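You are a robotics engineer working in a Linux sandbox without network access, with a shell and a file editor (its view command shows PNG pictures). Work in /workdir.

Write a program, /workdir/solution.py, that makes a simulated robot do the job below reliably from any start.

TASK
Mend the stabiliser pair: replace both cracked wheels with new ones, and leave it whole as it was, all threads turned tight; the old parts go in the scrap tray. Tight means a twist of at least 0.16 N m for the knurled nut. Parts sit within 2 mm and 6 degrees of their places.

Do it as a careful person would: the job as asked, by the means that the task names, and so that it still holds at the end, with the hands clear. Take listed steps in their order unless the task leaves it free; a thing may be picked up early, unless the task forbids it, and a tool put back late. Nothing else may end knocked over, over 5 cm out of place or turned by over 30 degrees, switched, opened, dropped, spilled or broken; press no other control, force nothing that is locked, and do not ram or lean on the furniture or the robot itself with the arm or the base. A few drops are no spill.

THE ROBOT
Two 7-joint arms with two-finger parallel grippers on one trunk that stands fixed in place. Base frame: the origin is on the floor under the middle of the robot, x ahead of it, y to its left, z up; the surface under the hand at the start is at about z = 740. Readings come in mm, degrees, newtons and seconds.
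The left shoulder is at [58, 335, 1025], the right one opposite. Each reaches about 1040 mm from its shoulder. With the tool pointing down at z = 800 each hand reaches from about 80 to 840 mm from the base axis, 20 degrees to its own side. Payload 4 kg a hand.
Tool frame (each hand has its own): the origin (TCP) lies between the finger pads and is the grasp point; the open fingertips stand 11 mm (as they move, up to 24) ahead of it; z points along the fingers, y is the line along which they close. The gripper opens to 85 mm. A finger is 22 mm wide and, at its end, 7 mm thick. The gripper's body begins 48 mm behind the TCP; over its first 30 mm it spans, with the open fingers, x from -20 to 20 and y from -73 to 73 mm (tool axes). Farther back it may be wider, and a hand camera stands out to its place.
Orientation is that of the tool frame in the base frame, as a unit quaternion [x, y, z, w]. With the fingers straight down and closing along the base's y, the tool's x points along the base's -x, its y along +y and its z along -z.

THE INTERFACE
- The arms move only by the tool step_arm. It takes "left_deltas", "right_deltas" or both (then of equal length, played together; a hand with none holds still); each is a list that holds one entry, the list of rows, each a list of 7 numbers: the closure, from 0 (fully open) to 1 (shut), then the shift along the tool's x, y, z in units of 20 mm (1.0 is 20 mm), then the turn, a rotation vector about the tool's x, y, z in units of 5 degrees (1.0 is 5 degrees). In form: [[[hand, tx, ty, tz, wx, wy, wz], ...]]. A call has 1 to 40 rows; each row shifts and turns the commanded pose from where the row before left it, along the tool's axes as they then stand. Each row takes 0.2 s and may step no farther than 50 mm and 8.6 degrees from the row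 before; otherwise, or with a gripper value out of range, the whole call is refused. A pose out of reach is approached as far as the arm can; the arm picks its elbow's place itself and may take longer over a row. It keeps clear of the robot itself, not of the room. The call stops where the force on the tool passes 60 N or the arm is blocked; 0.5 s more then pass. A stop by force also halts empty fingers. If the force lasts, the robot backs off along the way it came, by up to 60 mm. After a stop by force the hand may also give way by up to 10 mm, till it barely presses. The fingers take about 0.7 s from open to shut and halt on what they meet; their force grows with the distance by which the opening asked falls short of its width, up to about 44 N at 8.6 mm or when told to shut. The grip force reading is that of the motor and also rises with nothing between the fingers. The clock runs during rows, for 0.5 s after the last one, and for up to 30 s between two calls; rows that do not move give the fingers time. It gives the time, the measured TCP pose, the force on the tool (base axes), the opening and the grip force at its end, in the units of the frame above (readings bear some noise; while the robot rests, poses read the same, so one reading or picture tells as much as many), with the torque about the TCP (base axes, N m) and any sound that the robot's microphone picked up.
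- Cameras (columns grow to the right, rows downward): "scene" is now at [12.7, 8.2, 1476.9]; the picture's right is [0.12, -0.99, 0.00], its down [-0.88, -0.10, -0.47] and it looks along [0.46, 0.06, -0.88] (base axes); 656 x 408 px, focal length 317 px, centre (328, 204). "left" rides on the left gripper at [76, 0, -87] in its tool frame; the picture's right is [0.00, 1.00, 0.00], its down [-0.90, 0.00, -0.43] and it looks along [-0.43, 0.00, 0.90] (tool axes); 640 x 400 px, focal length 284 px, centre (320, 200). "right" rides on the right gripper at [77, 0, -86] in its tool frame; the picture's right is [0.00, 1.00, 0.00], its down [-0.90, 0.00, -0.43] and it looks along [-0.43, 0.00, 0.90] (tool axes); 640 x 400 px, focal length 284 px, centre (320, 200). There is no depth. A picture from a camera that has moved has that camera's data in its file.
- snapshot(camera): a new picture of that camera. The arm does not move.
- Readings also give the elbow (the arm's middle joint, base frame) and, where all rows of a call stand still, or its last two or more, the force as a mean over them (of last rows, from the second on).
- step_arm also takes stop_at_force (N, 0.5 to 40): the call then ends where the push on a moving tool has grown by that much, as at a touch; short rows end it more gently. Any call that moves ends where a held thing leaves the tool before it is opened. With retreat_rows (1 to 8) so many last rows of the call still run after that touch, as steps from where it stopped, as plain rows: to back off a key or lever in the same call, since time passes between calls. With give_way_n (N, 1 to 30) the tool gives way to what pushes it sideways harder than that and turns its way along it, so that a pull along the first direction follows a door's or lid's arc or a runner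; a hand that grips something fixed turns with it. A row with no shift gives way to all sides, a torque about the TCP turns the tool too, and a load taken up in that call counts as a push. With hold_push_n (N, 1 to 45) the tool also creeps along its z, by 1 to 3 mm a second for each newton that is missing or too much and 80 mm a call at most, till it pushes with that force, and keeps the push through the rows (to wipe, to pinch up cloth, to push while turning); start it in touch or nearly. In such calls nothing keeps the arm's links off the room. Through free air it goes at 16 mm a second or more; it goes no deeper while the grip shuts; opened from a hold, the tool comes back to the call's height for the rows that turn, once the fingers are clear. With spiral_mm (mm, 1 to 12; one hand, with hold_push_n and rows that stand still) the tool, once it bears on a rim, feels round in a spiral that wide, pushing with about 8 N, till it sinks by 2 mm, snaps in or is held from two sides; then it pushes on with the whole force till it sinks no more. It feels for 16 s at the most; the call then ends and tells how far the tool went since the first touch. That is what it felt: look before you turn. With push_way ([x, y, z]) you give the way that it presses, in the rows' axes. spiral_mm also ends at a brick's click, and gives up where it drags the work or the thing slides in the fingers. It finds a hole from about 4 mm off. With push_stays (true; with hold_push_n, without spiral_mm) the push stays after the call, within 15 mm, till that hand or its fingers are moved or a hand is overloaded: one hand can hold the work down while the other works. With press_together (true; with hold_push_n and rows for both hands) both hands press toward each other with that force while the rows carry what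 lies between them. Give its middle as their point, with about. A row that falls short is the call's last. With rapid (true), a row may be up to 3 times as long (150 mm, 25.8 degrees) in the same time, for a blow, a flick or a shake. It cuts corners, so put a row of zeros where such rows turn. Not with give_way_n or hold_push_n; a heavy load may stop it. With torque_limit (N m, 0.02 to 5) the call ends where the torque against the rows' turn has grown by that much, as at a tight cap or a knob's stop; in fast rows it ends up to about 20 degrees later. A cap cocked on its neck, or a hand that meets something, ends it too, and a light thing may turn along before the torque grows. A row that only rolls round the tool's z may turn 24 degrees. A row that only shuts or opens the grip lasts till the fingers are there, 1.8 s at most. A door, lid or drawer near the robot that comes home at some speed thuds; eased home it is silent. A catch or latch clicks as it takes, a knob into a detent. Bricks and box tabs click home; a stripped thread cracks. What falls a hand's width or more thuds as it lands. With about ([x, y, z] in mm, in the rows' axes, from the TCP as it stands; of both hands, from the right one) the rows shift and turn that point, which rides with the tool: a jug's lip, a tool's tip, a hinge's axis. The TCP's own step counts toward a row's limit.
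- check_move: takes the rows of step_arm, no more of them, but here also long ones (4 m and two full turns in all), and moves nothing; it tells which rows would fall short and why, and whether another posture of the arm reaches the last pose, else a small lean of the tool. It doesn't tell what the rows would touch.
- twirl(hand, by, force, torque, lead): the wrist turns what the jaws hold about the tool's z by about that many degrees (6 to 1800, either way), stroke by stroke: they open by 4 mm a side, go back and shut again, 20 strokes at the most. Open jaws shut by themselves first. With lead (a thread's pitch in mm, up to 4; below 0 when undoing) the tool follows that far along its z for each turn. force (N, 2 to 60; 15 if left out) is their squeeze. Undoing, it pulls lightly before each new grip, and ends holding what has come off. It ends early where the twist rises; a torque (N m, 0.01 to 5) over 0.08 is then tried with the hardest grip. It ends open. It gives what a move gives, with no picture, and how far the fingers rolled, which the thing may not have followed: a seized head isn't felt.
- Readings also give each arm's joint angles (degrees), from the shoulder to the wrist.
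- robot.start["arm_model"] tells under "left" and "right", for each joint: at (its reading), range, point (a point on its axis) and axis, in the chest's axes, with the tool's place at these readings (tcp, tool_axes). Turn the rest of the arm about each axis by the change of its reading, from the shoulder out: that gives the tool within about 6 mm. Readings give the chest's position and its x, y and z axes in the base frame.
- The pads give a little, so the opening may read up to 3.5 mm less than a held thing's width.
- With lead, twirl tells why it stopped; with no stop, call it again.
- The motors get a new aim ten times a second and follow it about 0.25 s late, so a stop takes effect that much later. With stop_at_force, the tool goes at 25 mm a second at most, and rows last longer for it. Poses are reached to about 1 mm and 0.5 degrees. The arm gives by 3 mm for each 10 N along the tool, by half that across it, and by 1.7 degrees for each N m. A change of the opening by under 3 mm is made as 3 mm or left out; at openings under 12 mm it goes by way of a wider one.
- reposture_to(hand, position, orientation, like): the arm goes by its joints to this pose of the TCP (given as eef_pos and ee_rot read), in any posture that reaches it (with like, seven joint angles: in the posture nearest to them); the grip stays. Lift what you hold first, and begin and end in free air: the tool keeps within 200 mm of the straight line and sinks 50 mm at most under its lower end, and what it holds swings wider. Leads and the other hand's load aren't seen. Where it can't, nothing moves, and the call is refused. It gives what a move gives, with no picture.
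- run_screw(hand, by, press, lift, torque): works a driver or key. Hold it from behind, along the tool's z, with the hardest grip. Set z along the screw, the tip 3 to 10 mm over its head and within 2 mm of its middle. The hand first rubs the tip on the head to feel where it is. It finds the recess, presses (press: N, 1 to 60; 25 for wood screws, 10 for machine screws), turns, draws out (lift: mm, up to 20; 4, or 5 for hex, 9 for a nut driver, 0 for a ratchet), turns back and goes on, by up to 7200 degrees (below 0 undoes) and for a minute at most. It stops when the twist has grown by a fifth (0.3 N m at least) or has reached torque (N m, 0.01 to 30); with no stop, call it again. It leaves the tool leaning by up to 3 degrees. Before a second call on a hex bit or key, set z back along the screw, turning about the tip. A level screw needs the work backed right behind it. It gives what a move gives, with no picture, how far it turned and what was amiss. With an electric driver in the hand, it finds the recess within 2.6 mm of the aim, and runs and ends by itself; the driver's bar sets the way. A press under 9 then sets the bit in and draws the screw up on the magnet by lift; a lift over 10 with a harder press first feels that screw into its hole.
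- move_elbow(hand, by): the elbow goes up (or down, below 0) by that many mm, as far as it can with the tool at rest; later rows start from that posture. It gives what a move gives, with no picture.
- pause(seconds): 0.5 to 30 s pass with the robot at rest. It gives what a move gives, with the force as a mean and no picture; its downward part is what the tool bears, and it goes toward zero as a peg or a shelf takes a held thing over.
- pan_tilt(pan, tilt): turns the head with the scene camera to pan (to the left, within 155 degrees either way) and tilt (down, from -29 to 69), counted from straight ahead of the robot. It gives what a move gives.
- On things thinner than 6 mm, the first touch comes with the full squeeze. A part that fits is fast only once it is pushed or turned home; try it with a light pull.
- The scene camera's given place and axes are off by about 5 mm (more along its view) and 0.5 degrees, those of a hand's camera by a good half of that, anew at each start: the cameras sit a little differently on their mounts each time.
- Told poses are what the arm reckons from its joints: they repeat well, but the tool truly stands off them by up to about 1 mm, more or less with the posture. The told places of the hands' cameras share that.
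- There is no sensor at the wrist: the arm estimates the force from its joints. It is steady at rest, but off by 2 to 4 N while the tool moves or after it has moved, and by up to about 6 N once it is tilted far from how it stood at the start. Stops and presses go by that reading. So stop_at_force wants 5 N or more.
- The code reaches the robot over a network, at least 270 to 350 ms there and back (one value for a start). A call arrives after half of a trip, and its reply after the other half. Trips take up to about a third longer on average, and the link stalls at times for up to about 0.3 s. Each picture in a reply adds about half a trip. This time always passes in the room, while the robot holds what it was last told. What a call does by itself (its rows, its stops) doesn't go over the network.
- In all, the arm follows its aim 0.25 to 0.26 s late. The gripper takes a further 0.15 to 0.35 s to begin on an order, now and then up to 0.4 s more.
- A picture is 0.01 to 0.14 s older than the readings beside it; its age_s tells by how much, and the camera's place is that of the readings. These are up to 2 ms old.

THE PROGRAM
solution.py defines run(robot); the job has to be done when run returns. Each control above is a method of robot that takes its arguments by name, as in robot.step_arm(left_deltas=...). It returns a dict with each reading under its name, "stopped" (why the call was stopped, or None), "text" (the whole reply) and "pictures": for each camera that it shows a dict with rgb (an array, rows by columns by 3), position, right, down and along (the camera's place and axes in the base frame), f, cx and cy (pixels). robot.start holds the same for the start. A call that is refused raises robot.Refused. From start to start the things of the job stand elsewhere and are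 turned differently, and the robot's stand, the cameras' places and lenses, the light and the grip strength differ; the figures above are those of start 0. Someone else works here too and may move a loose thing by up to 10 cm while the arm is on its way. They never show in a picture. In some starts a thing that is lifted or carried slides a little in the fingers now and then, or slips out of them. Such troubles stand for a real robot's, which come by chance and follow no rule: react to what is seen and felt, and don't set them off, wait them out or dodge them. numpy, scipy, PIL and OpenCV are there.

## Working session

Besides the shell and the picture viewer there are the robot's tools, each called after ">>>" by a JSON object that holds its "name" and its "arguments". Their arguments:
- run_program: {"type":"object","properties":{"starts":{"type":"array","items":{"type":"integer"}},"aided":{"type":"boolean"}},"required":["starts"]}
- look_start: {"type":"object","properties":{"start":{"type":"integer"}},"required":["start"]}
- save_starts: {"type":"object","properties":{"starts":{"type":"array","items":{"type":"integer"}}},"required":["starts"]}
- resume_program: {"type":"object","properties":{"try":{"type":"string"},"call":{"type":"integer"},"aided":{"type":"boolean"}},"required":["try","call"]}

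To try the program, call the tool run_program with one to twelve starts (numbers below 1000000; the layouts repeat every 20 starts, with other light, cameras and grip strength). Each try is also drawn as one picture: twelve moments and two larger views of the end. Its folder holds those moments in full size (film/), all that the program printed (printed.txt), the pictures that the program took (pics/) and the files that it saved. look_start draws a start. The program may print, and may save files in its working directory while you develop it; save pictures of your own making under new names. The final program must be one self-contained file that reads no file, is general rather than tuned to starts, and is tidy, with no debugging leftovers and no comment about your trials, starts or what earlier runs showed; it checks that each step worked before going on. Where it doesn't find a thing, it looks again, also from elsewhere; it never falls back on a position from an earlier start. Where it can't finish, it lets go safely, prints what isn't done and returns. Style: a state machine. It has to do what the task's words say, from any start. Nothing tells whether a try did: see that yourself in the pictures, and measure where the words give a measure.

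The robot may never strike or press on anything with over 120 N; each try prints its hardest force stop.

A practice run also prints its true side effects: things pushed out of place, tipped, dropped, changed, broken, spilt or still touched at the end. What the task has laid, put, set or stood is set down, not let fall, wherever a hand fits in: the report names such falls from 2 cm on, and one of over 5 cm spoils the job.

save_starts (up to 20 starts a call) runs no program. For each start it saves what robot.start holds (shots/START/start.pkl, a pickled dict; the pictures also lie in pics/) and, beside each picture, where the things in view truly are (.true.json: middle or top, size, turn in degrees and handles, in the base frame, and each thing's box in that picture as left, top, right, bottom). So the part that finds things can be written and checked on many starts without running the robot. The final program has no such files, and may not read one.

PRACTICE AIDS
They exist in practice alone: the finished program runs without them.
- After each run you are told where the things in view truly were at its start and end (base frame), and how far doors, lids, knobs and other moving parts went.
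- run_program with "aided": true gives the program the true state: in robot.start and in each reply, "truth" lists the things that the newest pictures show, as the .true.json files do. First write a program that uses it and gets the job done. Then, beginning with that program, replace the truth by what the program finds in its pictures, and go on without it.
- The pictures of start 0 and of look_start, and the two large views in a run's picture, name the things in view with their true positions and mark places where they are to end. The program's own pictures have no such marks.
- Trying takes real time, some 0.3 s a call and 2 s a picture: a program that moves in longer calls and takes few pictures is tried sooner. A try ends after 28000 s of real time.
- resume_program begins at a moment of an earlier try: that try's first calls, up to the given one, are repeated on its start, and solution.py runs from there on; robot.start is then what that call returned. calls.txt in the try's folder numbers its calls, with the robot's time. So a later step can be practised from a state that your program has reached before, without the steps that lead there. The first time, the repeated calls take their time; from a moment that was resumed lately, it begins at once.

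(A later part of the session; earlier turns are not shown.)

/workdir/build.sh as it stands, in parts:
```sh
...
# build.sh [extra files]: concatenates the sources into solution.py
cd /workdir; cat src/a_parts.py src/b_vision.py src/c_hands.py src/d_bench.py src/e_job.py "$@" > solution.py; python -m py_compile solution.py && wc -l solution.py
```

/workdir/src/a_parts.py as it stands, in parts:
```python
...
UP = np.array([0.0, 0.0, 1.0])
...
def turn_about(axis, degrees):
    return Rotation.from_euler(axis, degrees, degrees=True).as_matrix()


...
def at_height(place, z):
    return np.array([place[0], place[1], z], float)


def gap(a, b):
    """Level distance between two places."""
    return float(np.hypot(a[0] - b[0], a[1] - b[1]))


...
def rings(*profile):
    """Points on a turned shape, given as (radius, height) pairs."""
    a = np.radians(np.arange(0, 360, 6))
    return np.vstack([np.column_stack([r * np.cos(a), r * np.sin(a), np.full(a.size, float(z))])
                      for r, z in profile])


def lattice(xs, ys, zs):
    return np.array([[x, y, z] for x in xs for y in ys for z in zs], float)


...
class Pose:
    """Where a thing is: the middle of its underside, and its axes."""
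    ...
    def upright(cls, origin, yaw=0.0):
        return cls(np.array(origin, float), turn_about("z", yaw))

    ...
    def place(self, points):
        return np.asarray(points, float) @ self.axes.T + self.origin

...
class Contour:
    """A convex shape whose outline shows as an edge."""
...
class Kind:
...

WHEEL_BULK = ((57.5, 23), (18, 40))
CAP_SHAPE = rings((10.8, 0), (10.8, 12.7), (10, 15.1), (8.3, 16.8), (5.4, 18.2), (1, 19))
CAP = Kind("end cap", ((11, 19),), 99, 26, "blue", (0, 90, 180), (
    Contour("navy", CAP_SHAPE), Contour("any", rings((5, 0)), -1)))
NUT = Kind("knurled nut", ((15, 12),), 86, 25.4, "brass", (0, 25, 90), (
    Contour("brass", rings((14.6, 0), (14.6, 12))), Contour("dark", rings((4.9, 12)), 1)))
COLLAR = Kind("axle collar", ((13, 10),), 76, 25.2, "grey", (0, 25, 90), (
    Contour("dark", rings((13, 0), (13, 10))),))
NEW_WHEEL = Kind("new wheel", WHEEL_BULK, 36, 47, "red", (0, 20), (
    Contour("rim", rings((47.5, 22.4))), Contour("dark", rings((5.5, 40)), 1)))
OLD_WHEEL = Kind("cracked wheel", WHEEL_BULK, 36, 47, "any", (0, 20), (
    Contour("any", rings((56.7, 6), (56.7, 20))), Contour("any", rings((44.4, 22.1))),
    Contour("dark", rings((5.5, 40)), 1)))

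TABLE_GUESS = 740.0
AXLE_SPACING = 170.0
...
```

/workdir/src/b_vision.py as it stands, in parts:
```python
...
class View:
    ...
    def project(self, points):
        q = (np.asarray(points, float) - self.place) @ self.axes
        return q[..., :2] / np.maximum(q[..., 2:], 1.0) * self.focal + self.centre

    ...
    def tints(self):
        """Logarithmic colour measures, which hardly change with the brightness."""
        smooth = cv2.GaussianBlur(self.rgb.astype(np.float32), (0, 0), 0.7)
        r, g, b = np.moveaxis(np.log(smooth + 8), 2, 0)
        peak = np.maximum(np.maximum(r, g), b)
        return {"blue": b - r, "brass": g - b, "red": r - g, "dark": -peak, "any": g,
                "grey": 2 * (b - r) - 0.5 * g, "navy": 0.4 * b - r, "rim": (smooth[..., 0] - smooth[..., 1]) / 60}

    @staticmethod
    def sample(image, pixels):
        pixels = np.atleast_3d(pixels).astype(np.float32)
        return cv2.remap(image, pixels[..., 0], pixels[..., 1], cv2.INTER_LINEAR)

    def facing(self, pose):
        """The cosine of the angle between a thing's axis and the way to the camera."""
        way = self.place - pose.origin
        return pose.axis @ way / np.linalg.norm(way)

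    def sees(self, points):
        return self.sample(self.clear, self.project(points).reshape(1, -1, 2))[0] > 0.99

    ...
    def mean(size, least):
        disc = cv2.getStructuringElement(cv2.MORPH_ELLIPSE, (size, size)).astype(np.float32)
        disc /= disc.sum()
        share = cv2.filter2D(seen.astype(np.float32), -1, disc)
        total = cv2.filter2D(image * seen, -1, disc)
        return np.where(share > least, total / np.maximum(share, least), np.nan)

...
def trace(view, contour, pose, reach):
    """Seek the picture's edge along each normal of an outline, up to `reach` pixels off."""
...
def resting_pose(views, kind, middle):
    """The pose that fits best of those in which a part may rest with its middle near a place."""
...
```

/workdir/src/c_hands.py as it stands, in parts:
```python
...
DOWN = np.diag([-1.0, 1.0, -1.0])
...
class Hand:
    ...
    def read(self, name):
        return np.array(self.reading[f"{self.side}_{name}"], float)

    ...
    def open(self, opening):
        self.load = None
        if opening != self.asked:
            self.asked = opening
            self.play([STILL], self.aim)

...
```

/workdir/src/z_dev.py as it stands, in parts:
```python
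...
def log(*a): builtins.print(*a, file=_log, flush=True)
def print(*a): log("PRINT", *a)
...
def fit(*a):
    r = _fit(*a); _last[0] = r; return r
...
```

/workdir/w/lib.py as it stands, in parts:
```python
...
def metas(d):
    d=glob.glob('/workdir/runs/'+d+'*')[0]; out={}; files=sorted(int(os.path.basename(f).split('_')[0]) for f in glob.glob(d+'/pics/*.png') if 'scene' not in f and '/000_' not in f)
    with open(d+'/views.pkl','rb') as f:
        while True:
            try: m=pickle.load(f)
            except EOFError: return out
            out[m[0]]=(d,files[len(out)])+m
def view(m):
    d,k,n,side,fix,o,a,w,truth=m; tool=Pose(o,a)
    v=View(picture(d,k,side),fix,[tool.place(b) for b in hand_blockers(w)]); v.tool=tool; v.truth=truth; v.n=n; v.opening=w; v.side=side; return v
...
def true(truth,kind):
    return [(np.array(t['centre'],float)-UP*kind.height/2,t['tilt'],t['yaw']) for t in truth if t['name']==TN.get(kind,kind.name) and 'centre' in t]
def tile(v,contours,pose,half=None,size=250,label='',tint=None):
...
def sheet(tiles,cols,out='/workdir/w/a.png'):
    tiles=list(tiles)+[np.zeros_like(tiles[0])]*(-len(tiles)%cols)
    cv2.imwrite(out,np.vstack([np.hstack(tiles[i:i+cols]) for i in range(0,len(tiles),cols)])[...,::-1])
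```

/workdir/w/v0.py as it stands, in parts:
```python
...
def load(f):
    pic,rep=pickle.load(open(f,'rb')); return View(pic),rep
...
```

```bash
cd /workdir && python - <<'EOF'
import pickle,json
s=pickle.load(open('shots/0/start.pkl','rb'))
m=s['arm_model']
print(json.dumps(m['right'])); print(json.dumps(m['left']))
EOF
grep -E "SLIDE_ON fit the knurled" -A12 runs/013_start15/log.txt | cut -c1-190 | tail -14
```

```text
{"at": [21.39, 23.18, -18.47, 72.65, 7.07, 85.25, 140.91], "range": [[-175.0, 175.0], [-126.0, 126.0], [-175.0, 175.0], [2.0, 145.0], [-175.0, 175.0], [-117.0, 117.0], [-175.0, 175.0]], "point": [[60.0, -330.0, -128.4], [62.0, -335.0, 0.0], [141.4, -310.7, 193.4], [214.6, -275.6, 387.6], [372.0, -139.8, 371.2], [453.8, -73.1, 362.5], [453.6, -72.6, 195.1]], "axis": [[0.0, 0.0, 1.0], [-0.3647, 0.9311, 0.0], [-0.3666, -0.1436, -0.9193], [-0.6171, 0.777, 0.1247], [-0.774, -0.6279, 0.0823], [-0.6299, 0.7767, 0.0021], [0.0009, -0.002, 1.0]], "slides": [false, false, false, false, false, false, false], "tcp": [453.5, -72.4, 53.0], "tool_axes": [[-1.0, 0.0009, 0.0009], [0.0009, 1.0, 0.002], [-0.0009, 0.002, -1.0]]}
{"at": [-18.65, 4.48, -35.08, 85.87, 2.51, 90.51, 163.73], "range": [[-175.0, 175.0], [-126.0, 126.0], [-175.0, 175.0], [2.0, 145.0], [-175.0, 175.0], [-117.0, 117.0], [-175.0, 175.0]], "point": [[60.0, 330.0, -128.4], [58.3, 335.1, 0.0], [71.8, 346.4, 209.7], [85.6, 345.5, 419.8], [283.8, 280.8, 421.7], [385.4, 250.9, 422.5], [385.2, 250.6, 255.1]], "axis": [[0.0, 0.0, -1.0], [-0.3197, 0.9475, 0.0], [0.074, 0.025, 0.9969], [0.2812, 0.9586, -0.0449], [0.9596, -0.2811, 0.0079], [0.2811, 0.9597, -0.0011], [-0.0012, -0.0008, -1.0]], "slides": [false, false, false, false, false, false, false], "tcp": [385.0, 250.5, 113.0], "tool_axes": [[-1.0, 0.0011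, 0.0012], [0.0011, 1.0, -0.0008], [-0.0012, -0.0008, -1.0]]}
--
== SLIDE_ON fit the knurled nut of the right axle t 1275.0
 603 t1276 r n3 c1.00 d[0.0, 0.0, -113.0] w0  p [306.6, -104.9, 893.4] F [-0.8, -1.0, -0.9] T 0.21 o 29.9 q7 144.6  
 604 t1279 r n10 c1.00 d[-82.1, 24.5, 0.0] w80  p [394.2, -135.3, 892.5] F [-1.2, -1.0, 0.5] T 0.13 o 29.9 q7 89.1  
 605 t1280 r n1 c1.00 d[0.0, 0.0, 7.3] w0  p [394.6, -135.0, 884.7] F [-1.1, -1.4, -0.1] T 0.0 o 29.9 q7 89.7  
 606 t1282 r n1 c1.00 d[-0.2, -0.0, -0.7] w0  p [394.8, -135.0, 886.2] F [-0.6, -1.6, -0.6] T -0.05 o 29.9 q7 89.6  
 607 t1285 r n11 c1.00 d[0.0, 0.0, 32.3] w0 {'stop_at_force': 7.0} p [394.4, -134.8, 854.5] F [-0.3, 1.4, 2.2] T 0.09 o 29.9 q7 92.2  
== TIGHTEN fit the knurled nut of the right axle t 1284.7
 608 t1286 r n1 c0.49 d[0.0, 0.0, 0.0] w0  p [394.6, -135.6, 854.2] F [-0.1, -0.8, 1.8] T 0.07 o 43.5 q7 92.6  
 609 t1288 r n4 c0.49 d[0.0, 0.0, 0.0] w-85  p [394.8, -135.6, 854.2] F [-1.3, -1.3, 0.6] T 0.07 o 43.5 q7 132.1  
 610 t1289 r n1 c0.49 d[-0.0, -0.2, -6.6] w0  p [394.6, -135.3, 860.6] F [-0.7, -0.5, -1.3] T -0.04 o 43.5 q7 132.4  
 611 t1291 r n1 c1.00 d[0.0, 0.0, 0.0] w0  p [395.0, -135.2, 862.4] F [-0.6, -1.2, 2.2] T 0.13 o 9.6 q7 132.5  
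PRINT Tighten: the fingers missed the knurled nut.
== RECOVER fit the knurled nut of the right axle t 1290.9
```

```bash
cd /workdir && cat > w/t13.py <<'EOF'
exec(open('w/lib.py').read())
T=[]; cnt={}
for run in sorted(glob.glob('runs/013_*')):
    M=metas(run[5:]); seen={}
    for n,m in M.items():
        for k in (NUT,COLLAR,CAP):
            for o,t,y in true(m[-1],k):
                if o[2]<790 and (t<2 or t>178):
                    d=np.linalg.norm(m[5]-o)
                    key=(run,k.name,t>90)
                    if gap(m[5],o)<25 and m[7]>38 and d<seen.get(key,(999,))[0]: seen[key]=(d,n,o,k)
    for key,(d,n,o,k) in seen.items():
        if (key[0],key[1],True) in seen:
            v=view(M[n]); T.append(((k.name,run,key[2]),tile(v,k.contours[:1],Pose.upright(o),size=200,label=f'{run[-2:]} {"UPSIDE DOWN" if key[2] else "upright"} d{d:.0f}')))
sheet([t for _,t in sorted(T,key=lambda a:a[0])][:24],6)
EOF
python w/t13.py; grep -E "^== LIFT take off the end cap" -A3 runs/013_start9/log.txt | grep " r n" | cut -c1-150 | awk 'NR%2==1' | head -12; grep -hE "^== LIFT take off the end cap" -A1 runs/01[23]*/log.txt | grep " r n" | cut -d' ' -f11-18 | sort | uniq | head -40 | column -c 200
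```

```text
 57 t112 r n9 c1.00 d[0.0, 0.0, -25.0] w0  p [595.1, -85.4, 889.8] F [1.0, 0.5, -0.5] T -0.08 o 22.0 q7 57.2  ['heard: pop']
 212 t451 r n9 c1.00 d[0.0, 0.0, -25.0] w0  p [595.1, 85.2, 865.4] F [11.4, 8.7, -15.9] T 0.02 o 21.6 q7 79.1  
 232 t488 r n8 c1.00 d[0.0, 0.0, -24.0] w0  p [595.4, 83.8, 865.6] F [14.4, 9.7, -17.2] T 0.04 o 21.6 q7 78.4  
 268 t561 r n9 c1.00 d[0.0, 0.0, -24.0] w0  p [595.6, 84.1, 866.6] F [10.8, 7.3, -14.9] T 0.03 o 22.0 q7 78.7  
 305 t635 r n9 c1.00 d[0.0, 0.0, -24.0] w0  p [595.0, 84.8, 866.7] F [14.3, 9.2, -16.8] T -0.03 o 22.0 q7 79.5  
 340 t708 r n8 c1.00 d[0.0, 0.0, -24.0] w0  p [595.2, 84.8, 866.7] F [14.6, 9.8, -15.9] T 0.1 o 22.0 q7 79.9  
 375 t782 r n8 c1.00 d[0.0, 0.0, -24.0] w0  p [595.4, 84.2, 866.9] F [10.9, 7.8, -16.6] T 0.05 o 22.0 q7 80.1  
 412 t858 r n8 c1.00 d[0.0, 0.0, -24.0] w0  p [594.9, 84.4, 866.2] F [13.3, 9.0, -17.2] T 0.06 o 22.0 q7 71.3  
 448 t934 r n8 c1.00 d[0.0, 0.0, -24.0] w0  p [595.3, 84.6, 866.0] F [12.8, 8.1, -15.8] T 0.16 o 22.0 q7 71.6  
 469 t974 r n2 c1.00 d[-5.5, 3.6, -13.5] w0  p [589.1, 94.5, 868.1] F [10.0, 5.2, -14.8] T 0.1 o 22.4 q7 48.6  bash: column: command not found
```

View /workdir/w/a.png

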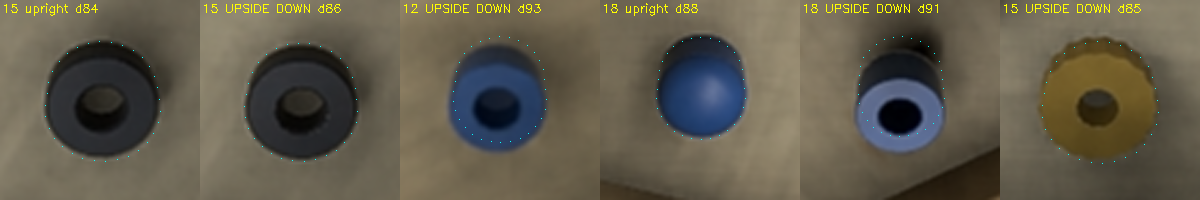

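```bash
cd /workdir && sed -n 613,615p runs/013_start9/calls.txt | cut -c1-200; python - <<'EOF'
import json,numpy as np
for i in range(20):
    th=json.load(open(f'shots/{i}/pics/000_scene.true.json'))['things']
    a=sorted([t['centre'][:2] for t in th if t['name']=='cracked wheel'],key=lambda c:c[1])
    w=[t['centre'][:2] for t in th if t['name']=='new red wheel']
    print(i,[int(x) for x in a[0]],'R->left axle',round(np.hypot(a[1][0]-60,a[1][1]+330)),'L->right axle',round(np.hypot(a[0][0]-60,a[0][1]-330)),'wheels',[round(np.hypot(x-60,y-330)) for x,y in w], end=' | ' if i%2==0 else '\n')
EOF
echo; for f in runs/01[0-3]*/log.txt; do python - "$f" <<'EOF'
import sys,re
L=open(sys.argv[1]).read().split('\n'); st=''
for i,l in enumerate(L):
    if l.startswith('=='): st=l
    if 'left the tool' in l or ('slipped' in l and 'DROP' not in ''.join(L[i-3:i]) and '013_start9' not in sys.argv[1]):
        if 'slipped' in l: print(sys.argv[1][5:16],st[:60],'|',L[i-1][:95])
EOF
done
```

```text
613 1295.0 s step_arm
614 1297.2 s step_arm
615 1298.8 s step_arm
0 [395, -35] R->left axle 573 L->right axle 495 wheels [239, 407] | 1 [395, -185] R->left axle 460 L->right axle 614 wheels [315, 588]
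2 [495, -85] R->left axle 601 L->right axle 601 wheels [317, 551] | 3 [445, -135] R->left axle 531 L->right axle 604 wheels [317, 537]
4 [395, -185] R->left axle 460 L->right axle 614 wheels [261, 478] | 5 [395, -35] R->left axle 573 L->right axle 495 wheels [296, 509]
6 [395, -35] R->left axle 573 L->right axle 495 wheels [224, 403] | 7 [445, -85] R->left axle 566 L->right axle 566 wheels [286, 507]
8 [445, -85] R->left axle 566 L->right axle 566 wheels [297, 492] | 9 [595, -85] R->left axle 677 L->right axle 677 wheels [447, 641]
10 [445, -85] R->left axle 566 L->right axle 566 wheels [317, 504] | 11 [395, -135] R->left axle 495 L->right axle 573 wheels [284, 639]
12 [445, -135] R->left axle 531 L->right axle 604 wheels [301, 563] | 13 [445, -135] R->left axle 531 L->right axle 604 wheels [270, 462]
14 [395, 15] R->left axle 614 L->right axle 460 wheels [249, 436] | 15 [395, -135] R->left axle 495 L->right axle 573 wheels [246, 418]
16 [445, -85] R->left axle 566 L->right axle 566 wheels [374, 556] | 17 [445, -35] R->left axle 604 L->right axle 531 wheels [457, 487]
18 [395, -135] R->left axle 495 L->right axle 573 wheels [390, 512] | 19 [445, -35] R->left axle 604 L->right axle 531 wheels [325, 531]

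011_start4/ == PARK take off the knurled nut of the left axle t 656.2 |  317 t661 r n9 c1.00 d[125.3, 36.2, -0.2] w67  p [326.9, 20.6, 894.0] F [0.1, -0.7, 2.1] T -0.0
011_start5/ == LIFT take off the axle collar of the left axle t 557.4 |  274 t560 r n9 c1.00 d[0.0, 0.0, -42.0] w0 {'stop_at_force': 25} p [395.4, 134.9, 854.9] F [-1.
011_start7/ == LIFT scrap the cracked wheel of the right axle t 330.3 |  170 t334 r n17 c1.00 d[0.0, 0.0, -82.0] w0 {'stop_at_force': 25} p [444.9, -84.8, 865.5] F [2.
012_start12 == LIFT take off the knurled nut of the right axle t 262.6 |  121 t264 r n4 c1.00 d[0.0, 0.0, -18.9] w0 {'stop_at_force': 25} p [444.7, -136.0, 883.7] F [0.
013_start16 == PARK take off the axle collar of the right axle t 324.5 |  159 t338 r n12 c1.00 d[69.2, 84.6, -16.9] w93  p [502.3, -230.7, 910.7] F [-0.3, 1.2, -4.3] T 
013_start17 == LIFT take off the knurled nut of the right axle t 270.7 |  119 t272 r n4 c1.00 d[0.0, 0.0, -18.7] w0 {'stop_at_force': 25} p [444.8, -36.8, 883.9] F [0.9
013_start18 == PARK take off the axle collar of the right axle t 357.0 |  173 t358 r n1 c1.00 d[0.0, 0.0, -10.0] w0  p [394.7, -135.6, 885.6] F [-0.2, -0.8, 1.4] T -0.0
```

```bash
cd /workdir && cat > w/mkset.py <<'EOF'
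# pairs of search views -> w/set.pkl
exec(open('w/lib.py').read())
out=[]
for run in sorted(sum((glob.glob(f'runs/{a}*') for a in sys.argv[1:]),[])):
    M=metas(run[5:]); L=open(run+'/log.txt').read().split('\n'); st=''; cur=[]
    ms=list(M.values()); ax=sorted({tuple(t[0][:2]) for m in ms[:6] for t in true(m[-1],CAP)},key=lambda c:c[1]); ax=[ax[0],ax[-1]]
    for l in L:
        if l.startswith('=='): st=l; cur=[]
        if st.startswith('== SEARCH') and 'snapshot' in l:
            cur.append(M[int(l.split()[0])])
            if len(cur)==2: out.append((run[5:],st,ax,cur)); cur=[]
pickle.dump(out,open('w/set.pkl','wb')); print(len(out))
import collections
C=collections.Counter(); seen=set()
for run,st,ax,ms in out:
    for k in (CAP,NUT,COLLAR,OLD_WHEEL,NEW_WHEEL):
        for o,t,y in true(ms[0][-1],k):
            if gap(o,ms[0][5])<130 and min(gap(o,a) for a in ax)>4 and (run,k.name,tuple(o)) not in seen:
                seen.add((run,k.name,tuple(o))); C[k.name,t,round(o[2]+k.height/2)]+=1
print(sorted(C.items()))
EOF
python w/mkset.py 012 013
```

```text
154
[(('axle collar', 0, 745), 7), (('axle collar', 87, 812), 1), (('axle collar', 90, 753), 1), (('axle collar', 134, 807), 1), (('axle collar', 180, 799), 2), (('cracked wheel', 0, 764), 2), (('cracked wheel', 9, 790), 1), (('cracked wheel', 22, 780), 1), (('end cap', 0, 749), 11), (('end cap', 0, 809), 1), (('end cap', 90, 751), 1), (('end cap', 180, 749), 3), (('knurled nut', 0, 746), 9), (('knurled nut', 90, 755), 1), (('knurled nut', 180, 746), 4), (('new wheel', 0, 760), 10)]
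```

```bash
cd /workdir && cat > w/t14.py <<'EOF'
exec(open('w/lib.py').read())
import collections
S=[]
for run in sorted(glob.glob('runs/01[23]_*')):
    M=metas(run[5:]); c=collections.Counter()
    for n,m in M.items():
        for k in (NUT,COLLAR,CAP):
            for o,t,y in true(m[-1],k):
                d=np.linalg.norm(m[5]-o); key=(k.name,t,d<110)
                if o[2]<742 and t in (0,180) and gap(m[5],o)<25 and m[7]>38 and c[key]<2:
                    c[key]+=1; S.append((k,t,d<110,view(m),o))
def more(v):
    sm=cv2.GaussianBlur(v.rgb.astype(np.float32),(0,0),0.7); r,g,b=np.moveaxis(sm,2,0); pk=sm.max(2)
    v.tints.update(ldark=-pk/50,sdark=-np.sqrt(pk)/4,lany=g/50,sany=np.sqrt(g)/4,lnavy=(0.6*b-r)/30,lblue=(b-r)/30,lbrass=(g-b)/30,lbrass2=(r+g-2.4*b)/50,snavy=(0.5*np.sqrt(b)-np.sqrt(r))/3)
for s in S: more(s[3])
def ev(k,t,name,cs):
    for near in (True,False):
        R=[]
        for kk,tt,nn,v,o in S:
            if kk is k and nn==near and (t is None or tt==t):
                p=Pose.upright(o) if not(k is CAP and tt==180) else Pose(o+UP*19,turn_about('y',180))
                p0,_=fit([v],k.contours[:1],p,(2,0,0,0),(3,2)); p1,q=fit([v],cs,p0,(0.5,0,0,0),(2,2))
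                tr=trace(v,cs[0],p1,2); e=np.sum((tr[3]-v.project(p1.place(tr[1])))*tr[2],1)*np.linalg.norm(v.place-o)/v.focal
                R.append((q,np.median(e),np.mean(tr[4])))
        R=np.array(R)
        if len(R): print(f'{k.name:12}{name:22}','near' if near else 'far ',len(R),'q min/med',np.percentile(R[:,0],[0,50]),'bias mm',R[:,1].mean().round(2),'w',R[:,2].mean().round(2))
for t in ('dark','sdark','ldark'): ev(COLLAR,None,'outline '+t,(Contour(t,rings((13,0),(13,10))),))
for t in ('any','dark'): ev(COLLAR,None,'top '+t,(Contour(t,rings((13,10))),))
for t in ('any','dark'): ev(COLLAR,None,'bore '+t,(Contour(t,rings((5.5,10))),))
for t in ('brass','lbrass','lbrass2'): ev(NUT,None,'outline '+t,(Contour(t,rings((14.6,0),(14.6,12))),))
for t in ('any','dark'): ev(NUT,None,'bore '+t,(Contour(t,rings((4.9,12))),))
for t in ('navy','snavy','lnavy','lblue'): ev(CAP,0,'outline '+t,(Contour(t,CAP_SHAPE),))
for t in ('any','dark'): ev(CAP,180,'bore '+t,(Contour(t,rings((5,0))),))
EOF
python w/t14.py
```

```text
axle collar outline dark           near 22 q min/med [0.61 0.76] bias mm -0.31 w 1.0
axle collar outline dark           far  6 q min/med [0.53 1.  ] bias mm -0.29 w 0.94
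axle collar outline sdark          near 22 q min/med [0.62 0.84] bias mm -0.28 w 1.0
axle collar outline sdark          far  6 q min/med [0.53 1.  ] bias mm -0.24 w 0.94
axle collar outline ldark          near 22 q min/med [0.69 0.98] bias mm -0.25 w 1.0
axle collar outline ldark          far  6 q min/med [0.56 1.  ] bias mm -0.18 w 0.94
axle collar top any                near 22 q min/med [0.66 0.72] bias mm 0.01 w 0.99
axle collar top any                far  6 q min/med [0.63 0.81] bias mm 0.19 w 0.96
axle collar top dark               near 22 q min/med [0.62 0.72] bias mm 0.16 w 0.96
axle collar top dark               far  6 q min/med [0.61 0.82] bias mm 0.25 w 0.95
axle collar bore any               near 22 q min/med [0.79 0.87] bias mm 0.13 w 0.97
axle collar bore any               far  6 q min/med [0.58 0.89] bias mm 0.19 w 0.92
axle collar bore dark              near 22 q min/med [0.58 0.72] bias mm 0.34 w 0.89
axle collar bore dark              far  6 q min/med [0.59 0.69] bias mm 0.44 w 0.87
knurled nut outline brass          near 20 q min/med [0.64 0.88] bias mm -0.25 w 1.0
knurled nut outline brass          far  6 q min/med [0.43 0.79] bias mm 0.26 w 0.92
knurled nut outline lbrass         near 20 q min/med [0.64 0.79] bias mm -0.29 w 0.99
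knurled nut outline lbrass         far  6 q min/med [0.66 0.7 ] bias mm -0.3 w 1.0
knurled nut outline lbrass2        near 20 q min/med [0.73 0.91] bias mm -0.15 w 1.0
knurled nut outline lbrass2        far  6 q min/med [0.72 0.91] bias mm -0.11 w 1.0
knurled nut bore any               near 20 q min/med [0.48 1.  ] bias mm -0.18 w 1.0
knurled nut bore any               far  6 q min/med [1. 1.] bias mm -0.31 w 1.0
knurled nut bore dark              near 20 q min/med [0.48 1.  ] bias mm -0.19 w 1.0
knurled nut bore dark              far  6 q min/med [1. 1.] bias mm -0.32 w 1.0
end cap     outline navy           near 14 q min/med [0.69 0.95] bias mm -0.25 w 1.0
end cap     outline snavy          near 14 q min/med [0.89 0.95] bias mm -0.17 w 1.0
end cap     outline lnavy          near 14 q min/med [0.94 0.98] bias mm -0.03 w 1.0
end cap     outline lblue          near 14 q min/med [0.89 0.93] bias mm -0.15 w 1.0
end cap     bore any               near 2 q min/med [1. 1.] bias mm -0.03 w 1.0
end cap     bore any               far  2 q min/med [1. 1.] bias mm 0.03 w 1.0
end cap     bore dark              near 2 q min/med [1. 1.] bias mm -0.05 w 1.0
end cap     bore dark              far  2 q min/med [1. 1.] bias mm -0.01 w 1.0
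```

```bash
cd /workdir && cat > w/t15.py <<'EOF'
exec(open('w/lib.py').read())
D=pickle.load(open('w/set.pkl','rb')); T=[]; seen=set()
for run,st,ax,ms in D:
    if 'collar' not in st: continue
    c=[t for t in true(ms[0][-1],COLLAR) if gap(t[0],ms[0][5])<130 and min(gap(t[0],a) for a in ax)>4]
    if c and (run,tuple(c[0][0])) not in seen and (c[0][0][2]>745 or run[-2:] in('19',)):
        seen.add((run,tuple(c[0][0])))
        for m in ms:
            v=view(m); px=v.project(c[0][0]+UP*5)
            im=cv2.getRectSubPix(v.rgb,(200,150),tuple(map(float,px))); im=cv2.resize(im,(400,300),interpolation=cv2.INTER_CUBIC)
            im=(255*(im/255.)**0.75).astype(np.uint8); cv2.putText(im,f'{run} tilt {c[0][1]} z {c[0][0][2]+5}',(2,12),0,0.45,(255,255,0)); T.append(im)
sheet(T[:12],4)
EOF
python w/t15.py
```

```text
(no output)
```

View /workdir/w/a.png

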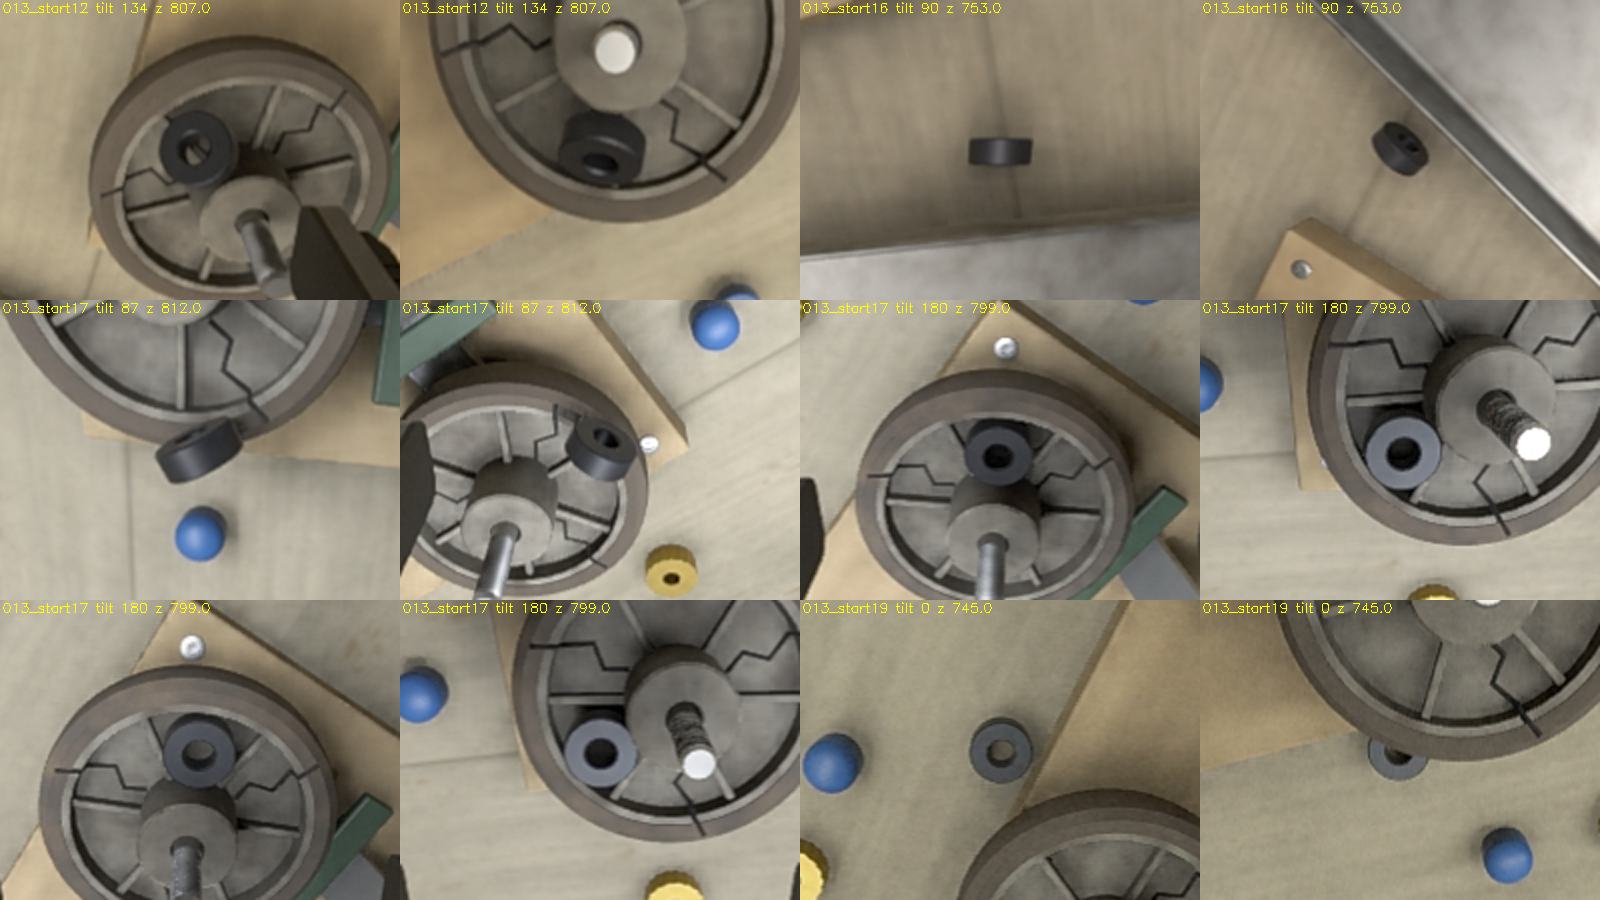

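```bash
cd /workdir && cat > w/t16.py <<'EOF'
exec(open('w/lib.py').read())
for run in sorted(glob.glob('runs/01[123]_*')):
    try: M=metas(run[5:])
    except Exception as e: continue
    R={}; ms=list(M.values())
    ax=sorted({tuple(t[0][:2]) for m in ms[:6] for t in true(m[-1],CAP)},key=lambda c:c[1]); ax=np.array([ax[0],ax[-1]]); c=ax.mean(0)
    for n,m in list(M.items())[12::2]:
        if m[7]<38 or m[3]!='right': continue
        v=view(m); L=np.log(cv2.GaussianBlur(v.rgb.astype(np.float32),(0,0),0.7)+8)
        def col(name,pts):
            s=v.sees(pts)
            if s.sum()>5:
                r,g,b=np.median(v.sample(L,v.project(pts[s])[None])[0],0); R.setdefault(name,[]).append((b-g,g-r,g))
        for o,t,y in true(m[-1],COLLAR):
            if o[2]<742 and t in(0,180): col('collar',o+rings((9,10)))
        for o,t,y in true(m[-1],NEW_WHEEL): col('tyre',o+rings((53,22)))
        for o,t,y in true(m[-1],OLD_WHEEL): col('old',o+rings((32,18)))
        col('wood',at_height(c,740)+lattice(range(-150,-70,10),range(-200,200,10),(0,)))
    print(run[5:],' '.join(f'{k} {np.median(R[k],0)}' for k in ('collar','tyre','old','wood') if k in R))
EOF
python w/t16.py
```

```text
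011_start3 collar [0.03 0.   3.98] tyre [-0.05 -0.04  3.85] old [-0.12 -0.06  4.62] wood [-0.2  -0.08  4.94]
011_start4 collar [0.12 0.07 4.04] tyre [0.06 0.02 3.85] old [-0.03 -0.    4.55] wood [-0.1  -0.02  5.04]
011_start5 collar [0.02 0.02 4.61] old [-0.11 -0.05  4.45] wood [-0.19 -0.06  4.95]
011_start6 collar [-0.01 -0.02  4.  ] tyre [-0.07 -0.07  4.09] old [-0.15 -0.1   4.6 ] wood [-0.22 -0.12  5.  ]
011_start7 collar [-0.03  0.01  4.22] old [-0.17 -0.05  4.52] wood [-0.24 -0.06  4.99]
011_start8 collar [0.02 0.02 4.39] tyre [-0.05 -0.02  4.17] old [-0.14 -0.05  4.6 ] wood [-0.2  -0.07  5.11]
012_start10 collar [0.07 0.01 4.05] old [-0.1  -0.07  4.27] wood [-0.16 -0.08  4.76]
012_start11 collar [0.07 0.06 3.84] tyre [-0.01  0.02  3.99] old [-0.07 -0.01  4.49] wood [-0.15 -0.03  5.  ]
012_start12 collar [-0.01 -0.01  3.98] tyre [-0.07 -0.05  3.86] old [-0.17 -0.08  4.52] wood [-0.24 -0.1   4.82]
012_start13 collar [0.08 0.07 4.24] tyre [0.02 0.03 3.99] old [-0.07  0.    4.7 ] wood [-0.14 -0.01  5.1 ]
012_start14 collar [-0.02 -0.03  4.19] tyre [-0.08 -0.07  4.02] old [-0.17 -0.09  4.75] wood [-0.23 -0.11  5.16]
012_start9 
013_start10 old [-0.09 -0.08  4.26] wood [-0.16 -0.08  4.75]
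013_start12 old [-0.16 -0.08  4.53] wood [-0.24 -0.09  4.96]
013_start15 collar [0.06 0.03 3.96] tyre [-0.   -0.01  3.88] old [-0.09 -0.04  4.61] wood [-0.17 -0.05  4.97]
013_start16 collar [ 0.03 -0.01  4.33] tyre [-0.17 -0.2   4.14] old [-0.12 -0.08  4.46] wood [-0.2  -0.09  4.95]
013_start17 collar [0.09 0.04 4.54] tyre [ 0.02 -0.    4.06] old [-0.06 -0.03  4.68] wood [-0.12 -0.04  5.19]
013_start18 collar [0.03 0.   4.65] tyre [-0.03 -0.04  3.84] old [-0.12 -0.07  4.64] wood [-0.2  -0.08  5.05]
013_start19 collar [0.   0.02 4.3 ] tyre [-0.1  -0.07  3.95] old [-0.13 -0.05  4.41] wood [-0.21 -0.06  4.9 ]
013_start9 collar [0.04 0.02 4.73] tyre [-0.02 -0.01  3.87] old [-0.11 -0.05  4.54] wood [-0.18 -0.06  5.07]
```

```bash
cd /workdir && python - <<'EOF'
p='src/a_parts.py'; s=open(p).read()
a=s.index('WHEEL_BULK ='); b=s.index('TABLE_GUESS =')
s=s[:a]+'''def on_both_faces(tint, radius, height):
    return Contour(tint, rings((radius, height)), 1), Contour(tint, rings((radius, 0)), -1)


WHEEL_BULK = ((57.5, 23), (18, 40))
CAP_SHAPE = rings((10.8, 0), (10.8, 12.7), (10, 15.1), (8.3, 16.8), (5.4, 18.2), (1, 19))
CAP = Kind("end cap", ((11, 19),), 99, 26, "blue", (0, 90, 180, 45, 135), (
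    Contour("navy", CAP_SHAPE), Contour("dark", rings((5, 0)), -1)))
NUT = Kind("knurled nut", ((15, 12),), 86, 25.4, "brass", (0, 90, 30, 60), (
    Contour("gold", rings((14.5, 0), (14.5, 12))), *on_both_faces("dark", 4.7, 12)))
COLLAR = Kind("axle collar", ((13, 10),), 76, 25.2, "grey", (0, 90, 30, 60), (
    Contour("slate", rings((12.8, 0), (12.8, 10))), *on_both_faces("any", 5.6, 10)))
NEW_WHEEL = Kind("new wheel", WHEEL_BULK, 36, 47, "red", (0, 20), (
    Contour("rim", rings((47.5, 22.4))), Contour("dark", rings((5.5, 40)), 1)))
OLD_WHEEL = Kind("cracked wheel", WHEEL_BULK, 36, 47, "any", (0, 20), (
    Contour("any", rings((56.7, 6), (56.7, 20))), Contour("any", rings((44.4, 22.1))),
    Contour("dark", rings((5.5, 40)), 1)))

'''+s[b:]
open(p,'w').write(s)
p='src/b_vision.py'; s=open(p).read()
a=s.index('        """Logarithmic colour'); b=s.index('    @staticmethod\n    def sample')
s=s[:a]+'''        """Colour measures: logarithmic ones hardly change with the light, linear ones place edges truly."""
        smooth = np.moveaxis(cv2.GaussianBlur(self.rgb.astype(np.float32), (0, 0), 0.7), 2, 0)
        r, g, b = np.log(smooth + 8)
        tints = {"blue": b - r, "brass": g - b, "red": r - g, "grey": 2 * (b - r) - 0.5 * g,
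                 "dark": -np.max([r, g, b], 0), "any": g}
        r, g, b = smooth
        return tints | {"navy": (0.6 * b - r) / 40, "gold": (r + g - 2.4 * b) / 80,
                        "slate": (3 * (b - r) - 0.5 * g) / 150, "rim": (r - g) / 60}

'''+s[b:]
open(p,'w').write(s)
EOF
cat > w/t17.py <<'EOF'
# pose accuracy from the true middle
exec(open('w/lib.py').read())
D=pickle.load(open('w/set.pkl','rb')); seen=set(); R=[]
kinds=[k for k in (CAP,NUT,COLLAR) if len(sys.argv)<2 or sys.argv[1] in k.name]
for run,st,ax,ms in D:
    for k in kinds:
        for o,t,y in true(ms[0][-1],k):
            key=(run,k.name,tuple(o))
            if gap(o,ms[0][5])<110 and min(gap(o,a) for a in ax)>4 and key not in seen:
                seen.add(key); vs=[view(m) for m in ms]; c=o+UP*k.height/2
                if not all(v.sees(c+rings((15,0))).all() for v in vs): continue
                t0=time.time(); p,q=resting_pose(vs,k,c+np.random.uniform(-2.5,2.5,3))
                R.append((k.name,t,run[-2:],int(c[2]),round(p.tilt),round(q,2),(p.place(UP*k.height/2)-c).round(1).tolist(),round(time.time()-t0,1)))
for r in sorted(R): print(*r)
EOF
python w/t17.py
```

```text
axle collar 0 15 745 2 1.01 [-0.9, 0.2, -0.9] 1.2
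axle collar 0 15 745 2 1.02 [-0.8, 0.3, -1.7] 1.3
axle collar 0 15 745 3 1.02 [-0.5, -0.9, -0.6] 1.2
axle collar 0 16 745 3 1.01 [0.8, 0.1, -0.1] 1.8
axle collar 0 17 745 3 1.01 [0.1, -0.9, -1.1] 1.0
axle collar 0 18 745 6 1.05 [-0.1, 0.1, -0.6] 0.9
axle collar 0 19 745 3 0.78 [0.7, -0.1, -0.7] 1.5
axle collar 87 17 812 88 0.75 [-0.4, -0.3, -1.5] 1.4
axle collar 90 16 753 92 0.94 [-0.0, -0.5, -0.5] 1.9
axle collar 134 12 807 55 0.63 [-0.0, -1.6, -0.2] 1.2
axle collar 180 17 799 3 0.77 [0.1, -0.5, -1.3] 1.0
axle collar 180 17 799 5 0.73 [-0.5, -0.5, -0.8] 1.0
end cap 0 15 749 0 1.02 [-1.1, -0.5, 0.8] 1.0
end cap 0 15 749 1 1.05 [-0.6, -0.4, 1.3] 1.4
end cap 0 15 809 1 0.97 [0.2, -0.2, 0.9] 1.2
end cap 0 16 749 4 1.05 [0.5, -0.5, 0.3] 1.5
end cap 0 17 749 1 1.0 [-0.1, -0.7, 0.2] 0.8
end cap 0 17 749 1 1.05 [0.1, -1.0, -1.3] 1.5
end cap 0 18 749 2 1.03 [0.3, 0.4, 0.5] 0.8
end cap 0 18 749 3 1.05 [0.0, -0.9, -0.1] 0.8
end cap 0 19 749 0 1.05 [0.1, 0.2, 0.2] 0.8
end cap 90 10 751 90 0.98 [-0.3, -0.2, -0.1] 1.5
end cap 180 12 749 1 1.05 [-0.5, -0.6, 6.3] 1.4
end cap 180 12 749 4 1.05 [-0.3, -0.9, 5.9] 1.3
end cap 180 18 749 2 1.03 [-0.8, -0.6, 6.1] 0.8
knurled nut 0 12 746 2 0.96 [-0.4, -0.5, 0.1] 1.0
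knurled nut 0 12 746 3 0.98 [-0.9, -0.1, 0.2] 0.9
knurled nut 0 13 746 6 0.94 [-0.1, -1.4, -0.2] 1.2
knurled nut 0 17 746 2 1.03 [-0.6, -0.7, -0.6] 0.9
knurled nut 0 17 746 4 0.93 [-0.5, -0.9, -0.4] 0.8
knurled nut 0 18 746 2 0.99 [-0.5, -0.5, -0.2] 0.8
knurled nut 0 19 746 1 1.03 [0.5, 0.3, -0.4] 0.9
knurled nut 90 t9 755 90 1.0 [-0.8, -0.5, -0.7] 1.6
knurled nut 180 15 746 2 1.03 [-0.9, -0.8, 0.4] 1.4
knurled nut 180 15 746 3 1.0 [-0.4, -0.1, 0.2] 1.0
knurled nut 180 15 746 4 1.05 [-0.9, -0.6, 1.0] 1.2
knurled nut 180 15 746 5 1.0 [-1.2, -1.1, 0.6] 1.4
```

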